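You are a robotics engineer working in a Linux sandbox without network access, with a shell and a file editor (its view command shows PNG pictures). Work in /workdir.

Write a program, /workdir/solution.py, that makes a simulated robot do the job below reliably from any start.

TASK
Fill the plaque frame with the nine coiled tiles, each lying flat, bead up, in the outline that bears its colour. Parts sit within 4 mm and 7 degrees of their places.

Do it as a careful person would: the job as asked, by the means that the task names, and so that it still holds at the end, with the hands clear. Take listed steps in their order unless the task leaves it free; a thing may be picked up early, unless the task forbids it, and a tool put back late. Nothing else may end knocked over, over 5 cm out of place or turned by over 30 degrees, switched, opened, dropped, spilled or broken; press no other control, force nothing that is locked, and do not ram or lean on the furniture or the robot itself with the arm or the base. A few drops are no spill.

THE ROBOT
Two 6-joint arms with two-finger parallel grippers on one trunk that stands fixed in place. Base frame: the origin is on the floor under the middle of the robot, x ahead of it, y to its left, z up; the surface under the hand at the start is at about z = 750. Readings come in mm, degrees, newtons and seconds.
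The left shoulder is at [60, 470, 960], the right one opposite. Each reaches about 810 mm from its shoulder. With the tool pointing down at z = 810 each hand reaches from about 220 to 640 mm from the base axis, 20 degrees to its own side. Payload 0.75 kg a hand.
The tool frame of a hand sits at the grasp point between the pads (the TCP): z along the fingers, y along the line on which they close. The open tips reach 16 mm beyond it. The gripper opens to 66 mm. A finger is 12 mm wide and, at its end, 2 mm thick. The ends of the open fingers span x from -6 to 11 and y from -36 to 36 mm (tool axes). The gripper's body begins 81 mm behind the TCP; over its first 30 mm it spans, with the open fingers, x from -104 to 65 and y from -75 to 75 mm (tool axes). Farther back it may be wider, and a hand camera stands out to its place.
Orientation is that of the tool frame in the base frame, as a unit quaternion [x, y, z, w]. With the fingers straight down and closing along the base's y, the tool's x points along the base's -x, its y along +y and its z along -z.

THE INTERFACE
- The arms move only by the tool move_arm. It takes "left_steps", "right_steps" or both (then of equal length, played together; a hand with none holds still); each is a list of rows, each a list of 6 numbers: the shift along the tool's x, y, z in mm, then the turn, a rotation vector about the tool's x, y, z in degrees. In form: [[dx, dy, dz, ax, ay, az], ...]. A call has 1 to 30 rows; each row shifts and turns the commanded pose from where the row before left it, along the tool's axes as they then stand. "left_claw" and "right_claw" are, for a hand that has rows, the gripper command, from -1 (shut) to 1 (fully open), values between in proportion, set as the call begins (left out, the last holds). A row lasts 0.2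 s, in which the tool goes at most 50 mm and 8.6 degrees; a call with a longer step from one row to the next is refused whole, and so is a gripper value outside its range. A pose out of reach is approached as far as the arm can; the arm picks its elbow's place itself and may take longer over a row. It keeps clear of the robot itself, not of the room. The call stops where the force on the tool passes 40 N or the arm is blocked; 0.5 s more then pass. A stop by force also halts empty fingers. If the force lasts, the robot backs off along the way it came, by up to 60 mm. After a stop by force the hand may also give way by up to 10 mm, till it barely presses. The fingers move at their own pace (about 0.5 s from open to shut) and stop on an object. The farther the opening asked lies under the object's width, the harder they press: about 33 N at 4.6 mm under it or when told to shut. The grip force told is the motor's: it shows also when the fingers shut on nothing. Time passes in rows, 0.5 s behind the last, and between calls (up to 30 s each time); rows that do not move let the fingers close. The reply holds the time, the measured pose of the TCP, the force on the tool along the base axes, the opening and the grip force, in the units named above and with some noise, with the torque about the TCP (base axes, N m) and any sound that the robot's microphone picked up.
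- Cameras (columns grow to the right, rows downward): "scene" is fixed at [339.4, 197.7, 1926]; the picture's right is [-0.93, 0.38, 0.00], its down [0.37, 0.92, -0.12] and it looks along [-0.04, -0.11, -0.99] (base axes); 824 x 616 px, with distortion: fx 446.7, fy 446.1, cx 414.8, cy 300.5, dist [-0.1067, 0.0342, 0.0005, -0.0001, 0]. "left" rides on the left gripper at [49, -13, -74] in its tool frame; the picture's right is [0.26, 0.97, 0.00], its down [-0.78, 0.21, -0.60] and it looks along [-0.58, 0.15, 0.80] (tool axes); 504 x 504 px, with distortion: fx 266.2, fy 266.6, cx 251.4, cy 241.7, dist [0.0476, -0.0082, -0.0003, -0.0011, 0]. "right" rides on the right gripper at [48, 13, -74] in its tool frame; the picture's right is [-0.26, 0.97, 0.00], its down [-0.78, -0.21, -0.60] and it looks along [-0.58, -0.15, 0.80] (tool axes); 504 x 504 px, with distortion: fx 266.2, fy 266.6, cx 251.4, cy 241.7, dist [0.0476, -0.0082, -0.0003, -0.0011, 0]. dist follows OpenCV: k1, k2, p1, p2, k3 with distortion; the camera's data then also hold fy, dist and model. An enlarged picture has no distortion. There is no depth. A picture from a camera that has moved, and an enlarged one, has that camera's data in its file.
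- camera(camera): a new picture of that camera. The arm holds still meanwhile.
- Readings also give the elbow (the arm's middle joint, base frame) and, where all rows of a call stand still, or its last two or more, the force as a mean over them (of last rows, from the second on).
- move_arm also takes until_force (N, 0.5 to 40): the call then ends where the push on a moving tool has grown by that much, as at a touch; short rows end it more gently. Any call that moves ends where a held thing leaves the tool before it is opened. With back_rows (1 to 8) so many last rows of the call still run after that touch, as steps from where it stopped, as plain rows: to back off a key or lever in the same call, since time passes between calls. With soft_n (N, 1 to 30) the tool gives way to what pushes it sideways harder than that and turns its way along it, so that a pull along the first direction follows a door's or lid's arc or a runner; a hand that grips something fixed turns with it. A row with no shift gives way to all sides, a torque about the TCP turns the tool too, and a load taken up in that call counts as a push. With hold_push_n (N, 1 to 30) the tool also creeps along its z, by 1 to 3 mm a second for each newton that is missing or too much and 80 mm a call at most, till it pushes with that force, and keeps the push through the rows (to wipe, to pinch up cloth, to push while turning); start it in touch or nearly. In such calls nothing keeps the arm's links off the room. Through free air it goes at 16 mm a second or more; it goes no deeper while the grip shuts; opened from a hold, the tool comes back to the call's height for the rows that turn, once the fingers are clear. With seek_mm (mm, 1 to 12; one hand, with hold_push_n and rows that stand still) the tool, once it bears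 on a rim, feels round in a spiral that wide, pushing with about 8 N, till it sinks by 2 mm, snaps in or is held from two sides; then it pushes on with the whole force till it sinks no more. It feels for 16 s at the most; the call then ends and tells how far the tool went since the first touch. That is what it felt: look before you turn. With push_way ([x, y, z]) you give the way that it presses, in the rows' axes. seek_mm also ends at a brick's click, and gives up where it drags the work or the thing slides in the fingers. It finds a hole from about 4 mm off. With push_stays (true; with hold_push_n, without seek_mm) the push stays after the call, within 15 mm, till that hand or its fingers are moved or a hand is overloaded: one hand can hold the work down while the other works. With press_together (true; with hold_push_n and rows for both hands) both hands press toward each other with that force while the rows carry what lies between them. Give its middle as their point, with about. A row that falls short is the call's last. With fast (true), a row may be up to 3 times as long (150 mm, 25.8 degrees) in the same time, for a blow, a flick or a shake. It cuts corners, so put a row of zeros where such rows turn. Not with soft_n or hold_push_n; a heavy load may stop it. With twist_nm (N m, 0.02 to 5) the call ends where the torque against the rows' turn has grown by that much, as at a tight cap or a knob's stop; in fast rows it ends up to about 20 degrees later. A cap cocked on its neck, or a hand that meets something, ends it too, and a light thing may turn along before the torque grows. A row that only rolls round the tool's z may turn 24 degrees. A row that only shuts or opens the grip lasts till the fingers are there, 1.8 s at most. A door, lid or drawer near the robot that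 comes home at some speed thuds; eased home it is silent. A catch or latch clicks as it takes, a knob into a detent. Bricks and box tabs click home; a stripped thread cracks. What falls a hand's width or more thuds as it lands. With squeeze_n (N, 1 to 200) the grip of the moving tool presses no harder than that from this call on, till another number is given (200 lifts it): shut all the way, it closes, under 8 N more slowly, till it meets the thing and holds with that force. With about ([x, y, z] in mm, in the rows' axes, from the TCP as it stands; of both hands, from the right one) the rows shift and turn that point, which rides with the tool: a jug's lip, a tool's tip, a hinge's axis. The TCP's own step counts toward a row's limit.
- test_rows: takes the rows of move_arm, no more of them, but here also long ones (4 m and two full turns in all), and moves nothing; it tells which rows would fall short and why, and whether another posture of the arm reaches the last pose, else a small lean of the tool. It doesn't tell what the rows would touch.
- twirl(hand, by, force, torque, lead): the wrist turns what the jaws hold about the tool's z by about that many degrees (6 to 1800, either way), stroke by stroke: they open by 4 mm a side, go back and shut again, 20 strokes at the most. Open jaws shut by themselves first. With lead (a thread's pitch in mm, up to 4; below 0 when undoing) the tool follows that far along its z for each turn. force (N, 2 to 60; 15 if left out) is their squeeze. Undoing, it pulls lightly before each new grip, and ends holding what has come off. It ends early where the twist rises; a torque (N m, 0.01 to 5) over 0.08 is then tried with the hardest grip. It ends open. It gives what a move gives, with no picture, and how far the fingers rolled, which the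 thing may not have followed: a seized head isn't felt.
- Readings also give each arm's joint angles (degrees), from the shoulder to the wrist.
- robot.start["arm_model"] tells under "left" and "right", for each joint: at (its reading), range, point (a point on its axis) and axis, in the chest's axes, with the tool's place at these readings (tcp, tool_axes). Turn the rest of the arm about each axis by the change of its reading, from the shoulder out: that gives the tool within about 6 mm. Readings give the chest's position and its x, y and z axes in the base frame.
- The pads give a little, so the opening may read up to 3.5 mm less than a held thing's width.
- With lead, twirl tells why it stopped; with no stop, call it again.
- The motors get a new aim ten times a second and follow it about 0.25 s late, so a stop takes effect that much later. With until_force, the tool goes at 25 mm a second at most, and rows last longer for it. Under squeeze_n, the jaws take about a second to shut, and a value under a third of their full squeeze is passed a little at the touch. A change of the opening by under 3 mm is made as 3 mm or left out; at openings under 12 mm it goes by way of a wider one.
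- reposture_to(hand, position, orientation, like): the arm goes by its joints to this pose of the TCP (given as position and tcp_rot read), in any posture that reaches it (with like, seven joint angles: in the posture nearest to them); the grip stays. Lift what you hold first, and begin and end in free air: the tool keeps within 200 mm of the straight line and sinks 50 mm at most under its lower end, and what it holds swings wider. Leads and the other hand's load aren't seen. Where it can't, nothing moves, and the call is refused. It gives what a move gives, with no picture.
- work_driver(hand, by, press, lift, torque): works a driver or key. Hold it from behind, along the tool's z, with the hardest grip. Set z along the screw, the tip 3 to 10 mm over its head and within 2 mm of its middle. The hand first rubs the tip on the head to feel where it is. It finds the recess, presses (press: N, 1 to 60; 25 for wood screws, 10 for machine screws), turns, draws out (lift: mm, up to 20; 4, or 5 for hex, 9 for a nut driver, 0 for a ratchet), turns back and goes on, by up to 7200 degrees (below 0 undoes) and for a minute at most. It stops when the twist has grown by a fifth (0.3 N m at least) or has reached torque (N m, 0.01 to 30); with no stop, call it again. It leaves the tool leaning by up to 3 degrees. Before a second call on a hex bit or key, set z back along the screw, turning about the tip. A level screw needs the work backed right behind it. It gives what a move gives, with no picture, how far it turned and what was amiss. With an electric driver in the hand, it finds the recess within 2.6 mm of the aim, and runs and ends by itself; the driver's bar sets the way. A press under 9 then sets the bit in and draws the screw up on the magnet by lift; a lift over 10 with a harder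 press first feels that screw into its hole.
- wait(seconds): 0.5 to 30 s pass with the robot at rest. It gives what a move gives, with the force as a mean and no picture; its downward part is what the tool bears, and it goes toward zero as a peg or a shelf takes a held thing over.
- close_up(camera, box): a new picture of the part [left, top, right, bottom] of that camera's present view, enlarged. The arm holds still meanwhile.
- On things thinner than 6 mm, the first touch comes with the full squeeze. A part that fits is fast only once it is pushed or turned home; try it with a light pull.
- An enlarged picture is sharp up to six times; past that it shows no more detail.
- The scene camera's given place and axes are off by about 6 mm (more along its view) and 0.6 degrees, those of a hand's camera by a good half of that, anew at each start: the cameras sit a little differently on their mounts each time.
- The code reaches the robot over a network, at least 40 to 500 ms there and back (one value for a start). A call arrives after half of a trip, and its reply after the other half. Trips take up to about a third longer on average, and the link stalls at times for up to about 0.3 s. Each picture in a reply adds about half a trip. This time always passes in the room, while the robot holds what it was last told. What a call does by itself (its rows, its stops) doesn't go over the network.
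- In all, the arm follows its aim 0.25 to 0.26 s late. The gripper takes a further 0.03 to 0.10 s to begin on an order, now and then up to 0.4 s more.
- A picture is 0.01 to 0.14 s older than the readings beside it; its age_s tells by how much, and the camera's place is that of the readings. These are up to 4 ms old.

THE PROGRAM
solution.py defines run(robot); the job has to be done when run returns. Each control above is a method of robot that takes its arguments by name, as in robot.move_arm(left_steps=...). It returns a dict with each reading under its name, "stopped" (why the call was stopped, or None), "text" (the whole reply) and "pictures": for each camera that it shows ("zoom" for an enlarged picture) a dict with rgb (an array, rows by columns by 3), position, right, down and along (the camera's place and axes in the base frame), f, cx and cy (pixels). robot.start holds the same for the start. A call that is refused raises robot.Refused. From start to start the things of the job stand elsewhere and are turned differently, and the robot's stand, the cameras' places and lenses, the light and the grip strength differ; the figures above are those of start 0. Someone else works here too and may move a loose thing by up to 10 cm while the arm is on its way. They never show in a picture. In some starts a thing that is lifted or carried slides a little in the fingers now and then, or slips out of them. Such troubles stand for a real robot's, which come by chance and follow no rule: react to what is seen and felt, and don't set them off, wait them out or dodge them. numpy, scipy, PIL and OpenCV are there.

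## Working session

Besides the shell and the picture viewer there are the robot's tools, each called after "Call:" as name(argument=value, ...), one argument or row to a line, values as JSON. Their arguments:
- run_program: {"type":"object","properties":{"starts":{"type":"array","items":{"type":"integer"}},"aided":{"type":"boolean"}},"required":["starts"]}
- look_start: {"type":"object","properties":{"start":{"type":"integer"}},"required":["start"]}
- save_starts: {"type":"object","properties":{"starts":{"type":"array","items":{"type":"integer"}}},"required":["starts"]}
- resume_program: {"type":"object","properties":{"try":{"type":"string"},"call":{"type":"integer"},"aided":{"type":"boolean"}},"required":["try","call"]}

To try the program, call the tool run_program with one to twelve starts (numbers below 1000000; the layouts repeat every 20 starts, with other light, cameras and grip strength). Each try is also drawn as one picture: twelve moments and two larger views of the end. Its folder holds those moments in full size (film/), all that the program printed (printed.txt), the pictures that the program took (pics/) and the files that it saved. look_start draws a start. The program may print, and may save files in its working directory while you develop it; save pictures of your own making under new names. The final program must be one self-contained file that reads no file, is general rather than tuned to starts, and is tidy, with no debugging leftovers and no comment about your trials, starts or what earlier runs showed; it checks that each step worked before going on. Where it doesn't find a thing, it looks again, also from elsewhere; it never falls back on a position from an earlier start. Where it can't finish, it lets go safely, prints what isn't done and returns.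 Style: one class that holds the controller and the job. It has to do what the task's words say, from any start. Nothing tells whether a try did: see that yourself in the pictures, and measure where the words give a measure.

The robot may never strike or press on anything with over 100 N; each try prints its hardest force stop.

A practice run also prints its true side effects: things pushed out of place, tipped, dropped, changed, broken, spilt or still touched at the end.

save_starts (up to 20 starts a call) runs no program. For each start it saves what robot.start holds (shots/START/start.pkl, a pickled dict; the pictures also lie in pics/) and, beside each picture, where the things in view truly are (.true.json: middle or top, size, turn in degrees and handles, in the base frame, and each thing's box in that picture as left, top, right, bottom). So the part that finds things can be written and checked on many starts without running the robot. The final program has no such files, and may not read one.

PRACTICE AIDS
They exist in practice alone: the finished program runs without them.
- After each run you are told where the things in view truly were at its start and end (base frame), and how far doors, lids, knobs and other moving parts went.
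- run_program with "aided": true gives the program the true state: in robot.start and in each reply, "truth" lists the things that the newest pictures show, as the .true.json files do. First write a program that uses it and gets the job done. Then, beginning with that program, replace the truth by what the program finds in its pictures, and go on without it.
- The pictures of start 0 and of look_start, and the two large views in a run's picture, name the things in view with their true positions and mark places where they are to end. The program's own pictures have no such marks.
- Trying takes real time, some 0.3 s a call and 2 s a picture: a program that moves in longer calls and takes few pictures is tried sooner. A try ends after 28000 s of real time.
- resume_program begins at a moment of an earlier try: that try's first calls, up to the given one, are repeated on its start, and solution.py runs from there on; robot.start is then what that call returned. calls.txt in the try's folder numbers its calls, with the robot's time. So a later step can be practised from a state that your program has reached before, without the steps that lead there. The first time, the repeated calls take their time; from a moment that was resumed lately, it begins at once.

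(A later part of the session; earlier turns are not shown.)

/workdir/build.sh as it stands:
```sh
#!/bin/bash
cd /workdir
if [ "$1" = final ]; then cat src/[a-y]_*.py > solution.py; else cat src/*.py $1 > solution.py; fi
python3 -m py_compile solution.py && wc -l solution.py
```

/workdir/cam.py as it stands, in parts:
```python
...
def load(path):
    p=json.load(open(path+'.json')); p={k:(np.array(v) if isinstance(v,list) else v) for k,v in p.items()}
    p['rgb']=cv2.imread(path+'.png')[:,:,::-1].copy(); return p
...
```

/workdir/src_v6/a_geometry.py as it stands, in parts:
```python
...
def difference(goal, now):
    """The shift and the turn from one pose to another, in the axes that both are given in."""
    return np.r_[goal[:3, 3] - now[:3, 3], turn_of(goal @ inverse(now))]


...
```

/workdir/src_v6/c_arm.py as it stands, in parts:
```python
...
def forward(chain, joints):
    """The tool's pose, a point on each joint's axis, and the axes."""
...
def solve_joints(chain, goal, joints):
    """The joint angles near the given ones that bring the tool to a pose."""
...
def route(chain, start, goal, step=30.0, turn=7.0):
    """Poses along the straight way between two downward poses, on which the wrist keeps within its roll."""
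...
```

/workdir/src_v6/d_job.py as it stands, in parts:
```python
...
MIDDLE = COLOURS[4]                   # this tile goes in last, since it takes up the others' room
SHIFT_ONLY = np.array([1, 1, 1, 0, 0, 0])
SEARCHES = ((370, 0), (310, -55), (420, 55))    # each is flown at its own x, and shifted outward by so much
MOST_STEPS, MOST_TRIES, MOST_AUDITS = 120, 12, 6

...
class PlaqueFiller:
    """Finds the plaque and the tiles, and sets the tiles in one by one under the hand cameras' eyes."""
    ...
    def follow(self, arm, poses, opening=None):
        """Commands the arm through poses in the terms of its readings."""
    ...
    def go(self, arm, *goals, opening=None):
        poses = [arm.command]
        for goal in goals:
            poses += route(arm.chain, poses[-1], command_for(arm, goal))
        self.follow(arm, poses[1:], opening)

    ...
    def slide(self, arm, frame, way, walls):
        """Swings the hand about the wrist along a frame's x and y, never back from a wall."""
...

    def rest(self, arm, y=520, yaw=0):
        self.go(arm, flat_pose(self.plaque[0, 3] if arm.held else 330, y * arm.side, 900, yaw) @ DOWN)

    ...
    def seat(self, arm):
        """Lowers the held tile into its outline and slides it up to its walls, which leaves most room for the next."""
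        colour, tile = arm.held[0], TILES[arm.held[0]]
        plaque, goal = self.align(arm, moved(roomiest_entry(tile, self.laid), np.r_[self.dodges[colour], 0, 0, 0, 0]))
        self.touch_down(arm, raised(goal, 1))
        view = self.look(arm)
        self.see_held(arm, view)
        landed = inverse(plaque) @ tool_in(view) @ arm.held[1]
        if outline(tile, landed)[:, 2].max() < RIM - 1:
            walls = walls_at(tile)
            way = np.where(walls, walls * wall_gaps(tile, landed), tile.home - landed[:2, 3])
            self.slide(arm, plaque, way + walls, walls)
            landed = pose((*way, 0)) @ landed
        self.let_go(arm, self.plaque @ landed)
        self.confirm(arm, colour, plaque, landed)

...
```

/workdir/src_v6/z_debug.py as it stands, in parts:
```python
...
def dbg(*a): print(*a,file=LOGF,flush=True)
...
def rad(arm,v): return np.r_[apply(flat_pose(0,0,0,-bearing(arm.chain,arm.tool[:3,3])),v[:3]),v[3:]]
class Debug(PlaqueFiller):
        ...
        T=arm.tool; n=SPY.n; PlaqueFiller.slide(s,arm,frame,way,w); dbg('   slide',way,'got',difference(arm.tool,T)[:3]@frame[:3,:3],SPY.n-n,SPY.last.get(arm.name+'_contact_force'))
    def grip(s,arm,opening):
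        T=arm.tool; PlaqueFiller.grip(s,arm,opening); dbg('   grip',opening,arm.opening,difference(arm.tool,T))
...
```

```bash
cd /workdir && ./build.sh final && md5sum solution.py && awk '/PLAN beige/,0' runs/032_start49/debug.txt | sed 's/  */ /g' | cut -c1-260 | tail -60
```

```text
1581 solution.py
ae705dd48b782c07f59068621c40b476  solution.py
 grip 0 10.7 [ 0.1 0.12 -0.3 0.31 -0.12 0.21]
 seat beige [ 1.49 -1.5 0. ] room 2.74
 true [510.0, 261.0, 810.0] -93.0 1 [798.0, 823.0]
 #78 held beige score 0.81 sup 77 bead [ 2.24 0.4 10.64] turned [-0. -0. -0.35] 0.3
 search_plaque 0.29 [ 1.27 1.12 0. 0. 0. -0. ]
 #78 plaque score 0.91 sup 119 [456.43 200.51 757.55 -0.27 0. -93.65] moved [ 1.03 1.02 -0.45 -0.27 0. 0.03]
 learn left miss [-1.03 -1.02 0.45 0.27 -0. -0.03] -> [-0.52 -0.61 0.26 0.09 -0.05 -0.01] E [ 0.2 -0. 0.3 -0.2 0.6 -0.4 1.3 -1.6 -0.9 0.2 0.4 0. ]
 near 35 True [-1.89 -0.07 -3.15 0.56 0.54 0.34]
 steer 22 [ 0.01 1.01 0.5 -0.16 0.04 0.23]
 steer 11 [ 0.92 -1.16 0.52 -0.15 0.04 -0.35]
 true [506.0, 256.0, 790.0] -94.0 1 [777.0, 803.0]
 #81 held beige score 0.81 sup 77 bead [ 2.24 0.4 10.61] turned [ 0. -0.01 -0.06] 0.3
 #81 plaque score 0.92 sup 90 [455.78 200.04 757.75 -0.1 0.06 -93.68] moved [-0.13 -0.05 0.01 -0.01 0.01 -0.01]
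 steer 6 [-0.37 0.26 -0.82 -0.15 0.03 -0.12]
 steer 1.5 [-0.68 -0.07 0.1 -0.09 0.12 -0.12]
 >> 84 4 [-0.3 0.3 0.9 0. -0. -0. ] None pos [508.1, 253.3, 787.9] F [1.6, -1.3, 1.2] M [0.08, 0.15, -0.06] w 10.7 [25.7, 40.4, 0.0, 82.3, 0.5, 55.7, -37.9] None
 touch [-0.05 -0.2 0. -0.15 0.03 -0.13] [1.6, -1.3, 1.2]
 true [503.0, 255.0, 772.0] -94.0 1 [759.0, 785.0]
 #85 held beige score 0.80 sup 77 bead [ 2.23 0.41 10.65] turned [ 0.01 -0.01 0. ] 0.3
 DOWN beige [ 2.1 -1. -0.2] z [0.4 0.6 0.5 0.4] room 2.15
 >> 86 1 [ 2.1 4.9 0. -1.4 0.6 0.1] None pos [508.7, 253.4, 786.8] F [-0.2, -0.5, 6.4] M [-0.1, 0.35, -0.02] w 10.7 [26.1, 40.5, 0.0, 82.5, -0.9, 55.2, -36.9] None
 >> 87 1 [ 2.3 4.3 0. -1.2 0.7 0.1] None pos [508.9, 253.3, 786.9] F [-4.2, 0.2, 5.9] M [-0.19, 0.25, 0.05] w 10.7 [26.5, 40.5, 0.0, 82.5, -2.2, 55.1, -35.9] None
 >> 88 1 [ 2.4 4.1 0.1 -1.2 0.7 0.1] None pos [510.4, 254.1, 787.0] F [-3.1, -1.4, 5.6] M [-0.19, 0.31, 0.04] w 10.7 [26.8, 40.5, 0.0, 82.5, -3.6, 54.9, -35.0] None
 >> 89 1 [ 2.4 2.4 0. -0.7 0.7 0. ] None pos [510.6, 254.1, 787.0] F [0.2, -4.5, 7.6] M [-0.23, 0.42, 0.02] w 10.9 [27.3, 40.5, 0.0, 82.5, -5.1, 54.8, -33.9] None
 slide [-4.32 3.15] got [-1.13 2.58 -0.87] 4 [0.2, -4.5, 7.6]
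 >> 90 3 [-0. 0. 0. 0. -0. 0.] 0.1515151515151516 pos [510.9, 253.6, 787.2] F [3.7, -2.2, 0.3] M [0.05, 0.16, 0.06] w 37.7 [27.3, 40.5, 0.0, 82.5, -5.2, 54.7, -33.9] None
 grip 38.0 37.7 [ 0.3 -0.5 0.19 -0.06 -0.1 -0. ]
 >> 91 8 [-2.9 3.2 -9.5 -0.6 -0.8 -0.1] None pos [518.7, 267.6, 859.2] F [0.9, 0.1, -4.0] M [-0.04, -0.18, -0.03] w 37.7 [25.8, 33.8, 0.0, 79.3, -5.6, 64.5, -34.6] None
 true [506.0, 258.0, 771.0] -93.0 0 [758.0, 783.0]
 #92 fit_tile beige score 0.88 sup 128 [507.18 256.77 756.82 -0.34 -0.03 -93.66] moved [-0.24 -0.18 -2.26 -0.24 -0.09 0.25]
 FLAT 0.3 -0.8
 >> 93 13 [24.4 -3.8 -2.8 0.4 0. -3.7] None pos [333.8, 522.5, 900.1] F [4.9, 0.2, -1.3] M [0.06, -0.15, -0.01] w 37.7 [-11.0, -6.7, 0.0, 130.1, 0.2, 55.5, -10.9] None
 CONF [-1. 0.9 -0.8 0.1 -0.2 0. ]
 search_plaque 0.91 [ 0. 0. 0. 0. 0. -0.]
 #94 plaque score 0.96 sup 279 [455.65 199.6 757.9 -0.19 0.11 -93.71] moved [ 0.25 0.11 -0.1 -0.19 0.11 -0.03]
 #94 fit_tile green score 0.89 sup 127 [405.1 141.48 758. -0. 0. -93.88] moved [ 0. -0.01 -0. -0. 0. -0.07]
 #94 fit_tile beige score 0.79 sup 147 [506.77 256.32 757.98 -0.01 -0. -93.66] moved [-0.3 0.02 -0.02 -0.01 -0. 0.02]
 PLQ [-0.1 0.2 -0. ]
#94 LAID {'green': [0.8, -1.1, -0.2], 'beige': [-1.0, 0.6, 0.0]} known 9
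 seat pink [-1.48 -1.51 0. ] room 2.73
#95 PLAN pink left take [522, 503, 780, 7, 2, 96] put [498, 132, 785, -8, 1, -56] tilt 1
 >> 96 17 [-13.5 0. 3. -0.5 0.2 -6.4] 0.1515151515151516 pos [531.2, 515.8, 828.2] F [0.7, -0.4, 1.7] M [-0.01, 0.14, -0.01] w 37.7 [-2.7, 33.6, 0.0, 86.4, -7.8, 61.0, 101.3] None
 true [531.0, 500.0, 770.0] 100.0 0 [758.0, 783.0]
 #97 fit_tile pink score 0.90 sup 133 [520.92 501.75 756.91 0.47 -0.25 99.19] moved [-0.98 0.25 3.63 1.34 -1.13 -0.44]
 learn left miss [ 0.98 -0.25 -3.63 -1.34 1.13 0.44] -> [ 0.6 -0.07 -3.38 -1.27 1.15 0.41] E [ 0.3 -0. 0.4 -0.2 0.5 -0.3 1.7 -1.2 -1. 0.2 0.4 0. ]
 near 45 True [ 1.32 -1.56 -2.72 -1.65 0.7 0.18]
 >> 98 1 [ 3.5 4.3 11.9 1. -1.5 0.1] None pos [527.3, 512.7, 815.8] F [0.4, 0.5, 1.9] M [-0.01, 0.15, 0.03] w 37.7 [-1.6, 34.0, 0.0, 88.6, -9.9, 58.2, 103.8] None
 steer 30 [-0.29 -0.19 -0.09 -0.04 0.25 0.3 ]
 >> 99 1 [ 4.7 2.5 12.3 -0. 0. 0. ] None pos [525.8, 511.1, 802.9] F [0.7, -0.3, 1.9] M [-0.02, 0.17, 0.04] w 37.7 [-1.4, 35.1, 0.0, 89.5, -10.2, 56.2, 104.5] None
 steer 17 [0.17 1.61 0.04 0.06 0.17 0.28]
 true [531.0, 500.0, 770.0] 100.0 0 [758.0, 783.0]
 #100 fit_tile pink score 0.86 sup 119 [520.99 501.46 757.08 0.16 -0.1 99.28] moved [-0.33 -0.11 0.42 -0.25 0.18 0.05]
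 >> 101 1 [ 4.9 2.5 7.9 -0. 0. -0. ] None pos [523.7, 507.4, 794.7] F [0.6, 0.7, 1.8] M [-0.03, 0.15, 0.04] w 37.7 [-1.0, 35.7, 0.0, 90.3, -10.4, 55.0, 105.2] None
 steer 8 [-0.54 0.4 0.45 0.39 0.07 0.23]
 >> 102 1 [ 3.5 1.2 8. -0. 0. -0. ] None pos [523.7, 504.3, 785.9] F [1.0, -1.1, 1.6] M [-0.01, 0.16, 0.08] w 37.7 [-0.6, 36.7, 0.0, 90.5, -10.5, 53.8, 105.9] None
 steer 0 [ 0.51 -0.68 -0.33 0.32 -0.01 0.22]
 >> 103 3 [ 0. 0. 0. -0. 0. 0.] -1.0 pos [523.5, 504.3, 785.5] F [0.5, 0.9, 5.3] M [-0.05, 0.1, 0.04] w 10.4 [-0.6, 36.7, 0.0, 90.6, -10.5, 53.7, 106.0] None
 grip 0 10.4 [-0.2 0. -0.4 -0.01 -0.01 0.07]
 >> 104 8 [-0.7 -3.9 -8.4 0.9 0.1 -0.2] None pos [525.8, 505.2, 856.7] F [1.4, -0.2, -2.1] M [0.07, -0.17, -0.03] w 10.4 [-0.5, 29.8, 0.0, 87.2, -9.9, 63.8, 104.4] None
 seat pink [-1.48 -1.51 0. ] room 2.73
```

```bash
cd /workdir && cat > solution.py <<'E'
def run(robot):
    s = robot.start
    print({k: s[k] for k in ("clock", "left_position", "left_tcp_rot", "left_contact_force", "left_moment", "left_grip_width", "left_joint angles", "stopped")})
    robot.camera(camera="left")
E
```

```text
(no output)
```

Call:
resume_program(
  try="031_start49",
  call=90,
  aided=true,
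)

```text
start 49: the program ran to its end; ended at 159 s after 1 calls; force stops 0; side effects: wp beige is still touched; picture: runs/033_start49/film.png
truly, at the start (base frame, mm): plaque frame middle [458.0, 203.0, 758.0], turned -93.0 degrees; coiled tile middle [529.0, 648.0, 770.0], turned 52.0 degrees; coiled tile middle [384.0, -164.0, 770.0], turned -52.0 degrees; coiled tile middle [506.0, 399.0, 770.0], turned 34.0 degrees; coiled tile middle [559.0, -16.0, 770.0], turned 24.0 degrees; coiled tile middle [379.0, 571.0, 770.0], turned 102.0 degrees; coiled tile middle [568.0, -177.0, 769.0], turned -121.0 degrees; coiled tile middle [394.0, 451.0, 770.0], turned -162.0 degrees; coiled tile middle [432.0, 5.0, 770.0], turned -96.0 degrees; coiled tile middle [531.0, 500.0, 770.0], turned 100.0 degrees; tile board middle [463.0, -130.0, 754.0], turned -91.0 degrees; black ribbon middle [617.0, 201.0, 751.0], its own corners [[597.0, 411.0, 751.0], [597.0, -2.0, 751.0], [667.0, -77.0, 751.0], [638.0, 502.0, 751.0]], 100% lying open; tile board middle [479.0, 500.0, 754.0], turned -84.0 degrees; bare cardboard frame middle [680.0, 175.0, 752.0], turned -95.0 degrees; cardboard base panel middle [685.0, 350.0, 752.0], turned -87.0 degrees; loaded glue stick middle [775.0, 299.0, 883.0], slid to 0.0 (shut -28.0, open 72.0)
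truly, at the end (base frame, mm): plaque frame middle [458.0, 203.0, 758.0], turned -93.0 degrees; coiled tile middle [529.0, 648.0, 770.0], turned 52.0 degrees; coiled tile middle [384.0, -164.0, 770.0], turned -52.0 degrees; coiled tile middle [411.0, 146.0, 771.0], turned -93.0 degrees; coiled tile middle [559.0, -16.0, 770.0], turned 24.0 degrees; coiled tile middle [379.0, 571.0, 770.0], turned 102.0 degrees; coiled tile middle [568.0, -177.0, 769.0], turned -121.0 degrees; coiled tile middle [503.0, 256.0, 771.0], turned -94.0 degrees; coiled tile middle [432.0, 5.0, 770.0], turned -96.0 degrees; coiled tile middle [531.0, 500.0, 770.0], turned 100.0 degrees; black ribbon middle [617.0, 201.0, 751.0], its own corners [[597.0, 411.0, 751.0], [597.0, -2.0, 751.0], [667.0, -77.0, 751.0], [638.0, 502.0, 751.0]], 100% lying open; bare cardboard frame middle [680.0, 175.0, 752.0], turned -95.0 degrees; cardboard base panel middle [685.0, 350.0, 752.0], turned -87.0 degrees; tile board middle [479.0, 500.0, 754.0], turned -84.0 degrees; bare cardboard frame middle [685.0, 45.0, 752.0], turned -82.0 degrees; glue gun trigger middle [786.0, 251.0, 809.0], turned to -0.0 degrees (shut 0.0, open 20.0)
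truly, parts that move: loaded glue stick slides from -28 (shut) to 72 (open) mm: 0 at the start, 0 to 0 on the way, 0 at the end; sewing desk top drawer slides from 0 (shut) to 340 (open) mm: 0 at the start, 0 to 0 on the way, 0 at the end; glue gun trigger turns from 0 (shut) to 20 (open) degrees: -0 at the start, -0 to -0 on the way, -0 at the end
{'clock': 158.4, 'left_position': [508.1, 252.6, 785.0], 'left_tcp_rot': [0.523, 0.853, 0.002, 0.008], 'left_contact_force': [1.0, 0.4, 4.0], 'left_moment': [0.03, 0.22, -0.05], 'left_grip_width': 10.7, 'left_joint angles': [26.0, 41.2, 0.0, 81.5, -0.2, 56.4, -37.0], 'stopped': None}
```

Call:
resume_program(
  try="031_start49",
  call=94,
  aided=true,
)

```text
start 49: the program ran to its end; ended at 164 s after 1 calls; force stops 0; side effects: wp beige is still touched; picture: runs/034_start49/film.png
truly, at the start (base frame, mm): plaque frame middle [458.0, 203.0, 758.0], turned -93.0 degrees; coiled tile middle [529.0, 648.0, 770.0], turned 52.0 degrees; coiled tile middle [384.0, -164.0, 770.0], turned -52.0 degrees; coiled tile middle [506.0, 399.0, 770.0], turned 34.0 degrees; coiled tile middle [559.0, -16.0, 770.0], turned 24.0 degrees; coiled tile middle [379.0, 571.0, 770.0], turned 102.0 degrees; coiled tile middle [568.0, -177.0, 769.0], turned -121.0 degrees; coiled tile middle [394.0, 451.0, 770.0], turned -162.0 degrees; coiled tile middle [432.0, 5.0, 770.0], turned -96.0 degrees; coiled tile middle [531.0, 500.0, 770.0], turned 100.0 degrees; tile board middle [463.0, -130.0, 754.0], turned -91.0 degrees; black ribbon middle [617.0, 201.0, 751.0], its own corners [[597.0, 411.0, 751.0], [597.0, -2.0, 751.0], [667.0, -77.0, 751.0], [638.0, 502.0, 751.0]], 100% lying open; tile board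 middle [479.0, 500.0, 754.0], turned -84.0 degrees; bare cardboard frame middle [680.0, 175.0, 752.0], turned -95.0 degrees; cardboard base panel middle [685.0, 350.0, 752.0], turned -87.0 degrees; loaded glue stick middle [775.0, 299.0, 883.0], slid to 0.0 (shut -28.0, open 72.0)
truly, at the end (base frame, mm): plaque frame middle [458.0, 203.0, 758.0], turned -93.0 degrees; coiled tile middle [529.0, 648.0, 770.0], turned 52.0 degrees; coiled tile middle [384.0, -164.0, 770.0], turned -52.0 degrees; coiled tile middle [411.0, 146.0, 771.0], turned -93.0 degrees; coiled tile middle [559.0, -16.0, 770.0], turned 24.0 degrees; coiled tile middle [379.0, 571.0, 770.0], turned 102.0 degrees; coiled tile middle [568.0, -177.0, 769.0], turned -121.0 degrees; coiled tile middle [507.0, 257.0, 771.0], turned -96.0 degrees; coiled tile middle [432.0, 5.0, 770.0], turned -96.0 degrees; coiled tile middle [531.0, 500.0, 770.0], turned 100.0 degrees; black ribbon middle [617.0, 201.0, 751.0], its own corners [[597.0, 411.0, 751.0], [597.0, -2.0, 751.0], [667.0, -77.0, 751.0], [638.0, 502.0, 751.0]], 100% lying open; bare cardboard frame middle [680.0, 175.0, 752.0], turned -95.0 degrees; cardboard base panel middle [685.0, 350.0, 752.0], turned -87.0 degrees; tile board middle [479.0, 500.0, 754.0], turned -84.0 degrees; bare cardboard frame middle [685.0, 45.0, 752.0], turned -82.0 degrees; glue gun trigger middle [786.0, 251.0, 809.0], turned to -0.0 degrees (shut 0.0, open 20.0)
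truly, parts that move: loaded glue stick slides from -28 (shut) to 72 (open) mm: 0 at the start, 0 to 0 on the way, 0 at the end; glue gun trigger turns from 0 (shut) to 20 (open) degrees: -0 at the start, -0 to -0 on the way, -0 at the end
{'clock': 163.2, 'left_position': [510.9, 252.0, 784.7], 'left_tcp_rot': [0.531, 0.846, 0.043, 0.013], 'left_contact_force': [-3.8, -2.9, 7.3], 'left_moment': [-0.35, 0.19, 0.07], 'left_grip_width': 10.9, 'left_joint angles': [27.7, 41.1, 0.0, 81.8, -5.9, 55.4, -33.3], 'stopped': None}
```

Call:
resume_program(
  try="031_start49",
  call=95,
  aided=true,
)

```text
start 49: the program ran to its end; ended at 166 s after 1 calls; force stops 0; side effects: none; picture: runs/035_start49/film.png
truly, at the start (base frame, mm): plaque frame middle [458.0, 203.0, 758.0], turned -93.0 degrees; coiled tile middle [529.0, 648.0, 770.0], turned 52.0 degrees; coiled tile middle [384.0, -164.0, 770.0], turned -52.0 degrees; coiled tile middle [506.0, 399.0, 770.0], turned 34.0 degrees; coiled tile middle [559.0, -16.0, 770.0], turned 24.0 degrees; coiled tile middle [379.0, 571.0, 770.0], turned 102.0 degrees; coiled tile middle [568.0, -177.0, 769.0], turned -121.0 degrees; coiled tile middle [394.0, 451.0, 770.0], turned -162.0 degrees; coiled tile middle [432.0, 5.0, 770.0], turned -96.0 degrees; coiled tile middle [531.0, 500.0, 770.0], turned 100.0 degrees; tile board middle [463.0, -130.0, 754.0], turned -91.0 degrees; black ribbon middle [617.0, 201.0, 751.0], its own corners [[597.0, 411.0, 751.0], [597.0, -2.0, 751.0], [667.0, -77.0, 751.0], [638.0, 502.0, 751.0]], 100% lying open; tile board middle [479.0, 500.0, 754.0], turned -84.0 degrees; bare cardboard frame middle [680.0, 175.0, 752.0], turned -95.0 degrees; cardboard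 base panel middle [685.0, 350.0, 752.0], turned -87.0 degrees; loaded glue stick middle [775.0, 299.0, 883.0], slid to 0.0 (shut -28.0, open 72.0)
truly, at the end (base frame, mm): plaque frame middle [459.0, 203.0, 758.0], turned -94.0 degrees; coiled tile middle [529.0, 648.0, 770.0], turned 52.0 degrees; coiled tile middle [384.0, -164.0, 770.0], turned -52.0 degrees; coiled tile middle [412.0, 146.0, 771.0], turned -94.0 degrees; coiled tile middle [559.0, -16.0, 770.0], turned 24.0 degrees; coiled tile middle [379.0, 571.0, 770.0], turned 102.0 degrees; coiled tile middle [568.0, -177.0, 769.0], turned -121.0 degrees; coiled tile middle [507.0, 257.0, 771.0], turned -94.0 degrees; coiled tile middle [432.0, 5.0, 770.0], turned -96.0 degrees; coiled tile middle [531.0, 500.0, 770.0], turned 100.0 degrees; black ribbon middle [617.0, 201.0, 751.0], its own corners [[597.0, 411.0, 751.0], [597.0, -2.0, 751.0], [667.0, -77.0, 751.0], [638.0, 502.0, 751.0]], 100% lying open; cardboard base panel middle [685.0, 350.0, 752.0], turned -87.0 degrees; bare cardboard frame middle [680.0, 175.0, 752.0], turned -95.0 degrees; tile board middle [479.0, 500.0, 754.0], turned -84.0 degrees; glue gun trigger middle [786.0, 251.0, 809.0], turned to -0.0 degrees (shut 0.0, open 20.0); glue gun middle [790.0, 231.0, 827.0], turned -78.0 degrees
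truly, parts that move: loaded glue stick slides from -28 (shut) to 72 (open) mm: 0 at the start, 0 to 0 on the way, 0 at the end; glue gun trigger turns from 0 (shut) to 20 (open) degrees: -0 at the start, -0 to -0 on the way, -0 at the end
{'clock': 164.7, 'left_position': [518.2, 268.2, 784.3], 'left_tcp_rot': [0.523, 0.851, 0.051, 0.012], 'left_contact_force': [0.5, 0.0, 2.1], 'left_moment': [0.07, 0.15, -0.01], 'left_grip_width': 38.0, 'left_joint angles': [26.1, 41.1, 0.0, 81.9, -7.0, 55.3, -33.3], 'stopped': None}
```

Call:
resume_program(
  try="031_start49",
  call=96,
  aided=true,
)

```text
start 49: the program ran to its end; ended at 166 s after 1 calls; force stops 1, the hardest at 40 N; side effects: none; picture: runs/036_start49/film.png
truly, at the start (base frame, mm): plaque frame middle [458.0, 203.0, 758.0], turned -93.0 degrees; coiled tile middle [529.0, 648.0, 770.0], turned 52.0 degrees; coiled tile middle [384.0, -164.0, 770.0], turned -52.0 degrees; coiled tile middle [506.0, 399.0, 770.0], turned 34.0 degrees; coiled tile middle [559.0, -16.0, 770.0], turned 24.0 degrees; coiled tile middle [379.0, 571.0, 770.0], turned 102.0 degrees; coiled tile middle [568.0, -177.0, 769.0], turned -121.0 degrees; coiled tile middle [394.0, 451.0, 770.0], turned -162.0 degrees; coiled tile middle [432.0, 5.0, 770.0], turned -96.0 degrees; coiled tile middle [531.0, 500.0, 770.0], turned 100.0 degrees; tile board middle [463.0, -130.0, 754.0], turned -91.0 degrees; black ribbon middle [617.0, 201.0, 751.0], its own corners [[597.0, 411.0, 751.0], [597.0, -2.0, 751.0], [667.0, -77.0, 751.0], [638.0, 502.0, 751.0]], 100% lying open; tile board middle [479.0, 500.0, 754.0], turned -84.0 degrees; bare cardboard frame middle [680.0, 175.0, 752.0], turned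 -95.0 degrees; cardboard base panel middle [685.0, 350.0, 752.0], turned -87.0 degrees; loaded glue stick middle [775.0, 299.0, 883.0], slid to 0.0 (shut -28.0, open 72.0)
truly, at the end (base frame, mm): plaque frame middle [459.0, 203.0, 758.0], turned -94.0 degrees; coiled tile middle [529.0, 648.0, 770.0], turned 52.0 degrees; coiled tile middle [384.0, -164.0, 770.0], turned -52.0 degrees; coiled tile middle [412.0, 146.0, 771.0], turned -94.0 degrees; coiled tile middle [559.0, -16.0, 770.0], turned 24.0 degrees; coiled tile middle [379.0, 571.0, 770.0], turned 102.0 degrees; coiled tile middle [568.0, -177.0, 769.0], turned -121.0 degrees; coiled tile middle [507.0, 257.0, 771.0], turned -94.0 degrees; coiled tile middle [432.0, 5.0, 770.0], turned -96.0 degrees; coiled tile middle [531.0, 500.0, 770.0], turned 100.0 degrees; black ribbon middle [617.0, 201.0, 751.0], its own corners [[597.0, 411.0, 751.0], [597.0, -2.0, 751.0], [667.0, -77.0, 751.0], [638.0, 502.0, 751.0]], 100% lying open; cardboard base panel middle [685.0, 350.0, 752.0], turned -87.0 degrees; bare cardboard frame middle [680.0, 175.0, 752.0], turned -95.0 degrees; tile board middle [479.0, 500.0, 754.0], turned -84.0 degrees; glue gun trigger middle [786.0, 251.0, 809.0], turned to -0.0 degrees (shut 0.0, open 20.0); glue gun middle [790.0, 231.0, 827.0], turned -78.0 degrees
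truly, parts that move: loaded glue stick slides from -28 (shut) to 72 (open) mm: 0 at the start, 0 to 0 on the way, 0 at the end; glue gun trigger turns from 0 (shut) to 20 (open) degrees: -0 at the start, -0 to -0 on the way, -0 at the end
{'clock': 165.6, 'left_position': [517.8, 268.7, 784.4], 'left_tcp_rot': [0.525, 0.85, 0.051, 0.01], 'left_contact_force': [-2.9, 1.9, 0.0], 'left_moment': [-0.15, -0.13, -0.02], 'left_grip_width': 37.7, 'left_joint angles': [26.1, 41.1, 0.0, 81.9, -7.1, 55.4, -33.4], 'stopped': 'stopped in row 1 (left hand): the force on the tool passed its limit at 40 N (the readings are from after the stop); the commanded pose is now the measured one'}
```

```bash
cd /workdir && ./build.sh final && md5sum solution.py && ls runs | tail -6
```

```text
1581 solution.py
ae705dd48b782c07f59068621c40b476  solution.py
031_start53
032_start49
033_start49
034_start49
035_start49
036_start49
```

```bash
cd /workdir && python3 - <<'E'
import re,glob,numpy as np
num=r'-?\d+\.?\d*(?:e-?\d+)?'
rows=[]
for f in sorted(glob.glob('runs/02[79]_start*/debug.txt')+glob.glob('runs/030_start*/debug.txt')):
    sl=None
    for l in open(f):
        if 'PLAN' in l:
            side=470 if ' left ' in l else -470; put=list(map(float,re.findall(num,l.split('put')[1])[:2]))
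        if l.strip().startswith('slide'): sl=list(map(float,re.findall(num,l)))
        if l.strip().startswith('grip 38') and sl:
            v=list(map(float,re.findall(num,l)))[2:5]; b=np.arctan2(put[1]-side,put[0]-60)
            rows.append((f[5:16],v[0]*np.cos(b)+v[1]*np.sin(b),-v[0]*np.sin(b)+v[1]*np.cos(b),v[2],sl[5],*sl[:5],sl[8] if len(sl)>8 else np.nan)); sl=None
A=np.array([r[1:] for r in rows]); print(len(A))
for k,n in enumerate(('radial','tang','z')): print(n,np.percentile(np.abs(A[:,k]),[50,75,90,95,100]).round(1))
print('iterations',np.bincount(A[:,3].astype(int)))
for r in sorted(rows,key=lambda r:-np.hypot(r[1],r[2]))[:16]: print(r[0],np.round(r[1:],1))
print('Fz by iterations',[np.nanmean(A[A[:,3]==k,-1]).round(1) for k in (1,2,3,4)])
E
```

```text
169
radial [0.7 1.3 2.5 3.  4.7]
tang [ 1.   4.4  8.7 13.8 21.2]
z [0.4 1.3 2.2 2.6 4.7]
iterations [  6   2  23  19 119]
030_start6/ [  1.1 -21.2  -4.1   4.    3.3  -3.6   0.4   0.6   0.1  14.9]
029_start12 [ -2.1 -18.5  -1.5   4.    5.4  -4.    5.2  -1.2   0.2   7.8]
027_start46 [ -0.9 -18.3  -1.8   4.    4.2  -3.3   4.    0.1  -0.6  12.2]
029_start19 [-1.3 17.8 -1.3  4.  -5.4  3.2 -1.2  2.3 -1.4  7.3]
027_start39 [-2.1 16.9 -2.6  4.  -5.8  1.5 -2.3  0.7 -1.4 10.6]
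029_start12 [ -2.5 -16.6  -3.1   4.    2.   -3.5   0.5  -0.1  -0.1  10.5]
027_start38 [ -1.2 -14.7  -2.1   4.    4.1  -4.2   2.7  -1.2   0.6   5. ]
027_start39 [ 0.9 14.7 -0.   4.  -4.1  4.9 -0.2  3.6 -0.3  9.3]
027_start39 [ -3.  -14.4  -2.9   4.    2.8  -3.7   1.   -1.6  -0.5   7.9]
027_start40 [ -0.5 -13.   -2.4   4.    4.2  -4.8   2.8  -2.9   0.5   5.6]
030_start1/ [-1.  12.4 -3.5  4.  -4.6  3.4 -2.1  2.2 -0.   4.4]
027_start43 [ -0.5 -12.2  -0.6   4.    2.4  -1.6   1.1   0.7  -0.8   6.7]
027_start47 [-0.6 11.3 -0.2  4.  -3.1  4.8 -1.4  3.4 -0.8  5.8]
030_start6/ [-2.  11.1 -1.6  4.  -4.5  4.7 -3.7  4.9 -0.9  4.6]
029_start19 [-2.  10.7 -3.9  4.  -2.8  0.3 -1.4  0.2 -1.8  4.7]
027_start42 [-1.4  9.8 -0.6  4.  -3.1  3.3 -1.   2.  -0.1  4.2]
Fz by iterations [np.float64(3.7), np.float64(3.5), np.float64(4.6), np.float64(5.8)]
```

```bash
cd /workdir && python3 - <<'E'
import pickle,glob,numpy as np
np.set_printoptions(precision=2,suppress=True,linewidth=200)
for f in sorted(glob.glob('runs/027_start*/rec.pkl')):
    R=pickle.load(open(f,'rb'))
    for a in ('left','right'):
        L=np.array([r[3]-r[4] for r in R if r[0]=='steer' and r[1]==a and r[2]<10])
        if len(L): print(f[9:16],a[0],len(L),'median',np.median(L,0),'p95 abs',np.percentile(np.abs(L),95,axis=0))
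E
```

```text
start38 l 30 median [ 0.14 -0.37  0.02  0.13 -0.24  0.05] p95 abs [0.32 0.86 0.6  0.37 0.69 0.34]
start38 r 16 median [-0.25 -0.44  0.09 -0.02 -0.18 -0.19] p95 abs [0.43 0.61 0.43 0.4  0.52 0.44]
start39 l 36 median [ 0.31 -0.46  0.12 -0.21 -0.21  0.42] p95 abs [0.49 0.86 0.75 0.54 0.57 0.83]
start39 r 6 median [-0.26 -0.23 -0.36  0.02  0.    0.01] p95 abs [0.35 0.29 0.86 0.11 0.47 0.25]
start40 l 30 median [ 0.29 -0.34  0.2   0.23 -0.4   0.07] p95 abs [0.51 0.71 0.79 0.47 0.77 0.39]
start40 r 14 median [-0.11 -0.09 -0.33 -0.07  0.05  0.31] p95 abs [0.2  0.43 0.82 0.37 0.2  0.49]
start41 l 42 median [ 0.1  -0.5   0.27  0.01 -0.54  0.02] p95 abs [0.31 1.06 1.31 0.55 1.07 0.6 ]
start41 r 15 median [-0.23 -0.38  0.1   0.19 -0.28 -0.07] p95 abs [0.51 0.66 1.11 1.29 0.69 1.27]
start42 l 44 median [ 0.21 -0.11 -0.1  -0.05 -0.36  0.3 ] p95 abs [0.55 0.47 0.6  0.43 0.92 0.92]
start42 r 12 median [-0.37 -0.23  0.03 -0.06 -0.08 -0.29] p95 abs [0.48 0.36 0.36 0.31 0.42 0.52]
start43 l 38 median [ 0.19 -0.13 -0.19  0.03 -0.13  0.32] p95 abs [0.41 0.43 0.83 0.49 0.46 0.75]
start43 r 9 median [-0.13 -0.13 -0.09 -0.2  -0.29  0.17] p95 abs [0.31 0.61 0.42 0.31 0.44 0.43]
start44 l 50 median [ 0.29  0.02 -0.33  0.2   0.03  0.28] p95 abs [0.69 0.42 1.12 0.48 0.54 0.74]
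start44 r 9 median [-0.39 -0.12 -0.51  0.15 -0.08 -0.28] p95 abs [0.7  0.46 0.85 0.51 0.37 0.84]
start45 l 38 median [ 0.11 -0.23 -0.34 -0.1   0.07  0.17] p95 abs [0.28 0.45 0.68 0.34 0.54 0.65]
start45 r 12 median [-0.26 -0.25 -0.29 -0.06 -0.02 -0.04] p95 abs [0.39 0.4  0.48 0.39 0.25 0.36]
start46 l 44 median [ 0.2  -0.43  0.08  0.03 -0.28  0.26] p95 abs [0.37 0.9  0.82 0.4  0.68 0.57]
start46 r 12 median [-0.23 -0.25 -0.32  0.16 -0.1  -0.04] p95 abs [0.3  0.47 0.56 0.27 0.27 0.23]
start47 l 22 median [ 0.05 -0.4  -0.13 -0.04 -0.07  0.01] p95 abs [0.36 0.75 0.69 0.41 0.43 0.64]
start47 r 23 median [-0.4  -0.21 -0.    0.1  -0.24 -0.18] p95 abs [0.6  0.78 0.93 0.49 0.74 1.04]
```

```bash
cd /workdir && python3 - <<'E'
p='src/d_job.py'; s=open(p).read()
s=s.replace('''    def rest(self, arm, y=520, yaw=0):''','''    def ease(self, arm):
        """Takes back most of a sideways push, so that the hand does not spring aside when it lets go."""
        aim = solve_joints(arm.chain, arm.command, arm.joints)
        eased = np.clip(aim, arm.joints - MOST_TWIST, arm.joints + MOST_TWIST)
        if (eased != aim).any():
            self.follow(arm, route(arm.chain, arm.command, forward(arm.chain, eased)[0]))

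    def rest(self, arm, y=520, yaw=0):''')
s=s.replace('''            self.slide(arm, plaque, way + walls, walls)
''','''            self.slide(arm, plaque, way + walls, walls)
            self.ease(arm)
''')
s=s.replace('''SHIFT_ONLY = np.array([1, 1, 1, 0, 0, 0])
''','''SHIFT_ONLY = np.array([1, 1, 1, 0, 0, 0])
MOST_TWIST = np.array([0.9, np.inf, np.inf, 0.9, np.inf, np.inf])    # of the joints that swing the hand sideways
''')
open(p,'w').write(s)
p='src/z_debug.py'; s=open(p).read()
s=s.replace('''    def grip(s,arm,opening):''','''    def ease(s,arm):
        T=arm.tool; n=SPY.n; a=solve_joints(arm.chain,arm.command,arm.joints)-arm.joints; PlaqueFiller.ease(s,arm); dbg('   ease',SPY.n-n,a,'moved',rad(arm,difference(arm.tool,T))[:3],SPY.last.get(arm.name+'_contact_force'))
    def lift(s,arm,*a):
        T=arm.tool; PlaqueFiller.lift(s,arm,*a); dbg('   lift',rad(arm,difference(arm.tool,T))[:3])
    def grip(s,arm,opening):''')
open(p,'w').write(s)
E
./build.sh
```

```text
1678 solution.py
```

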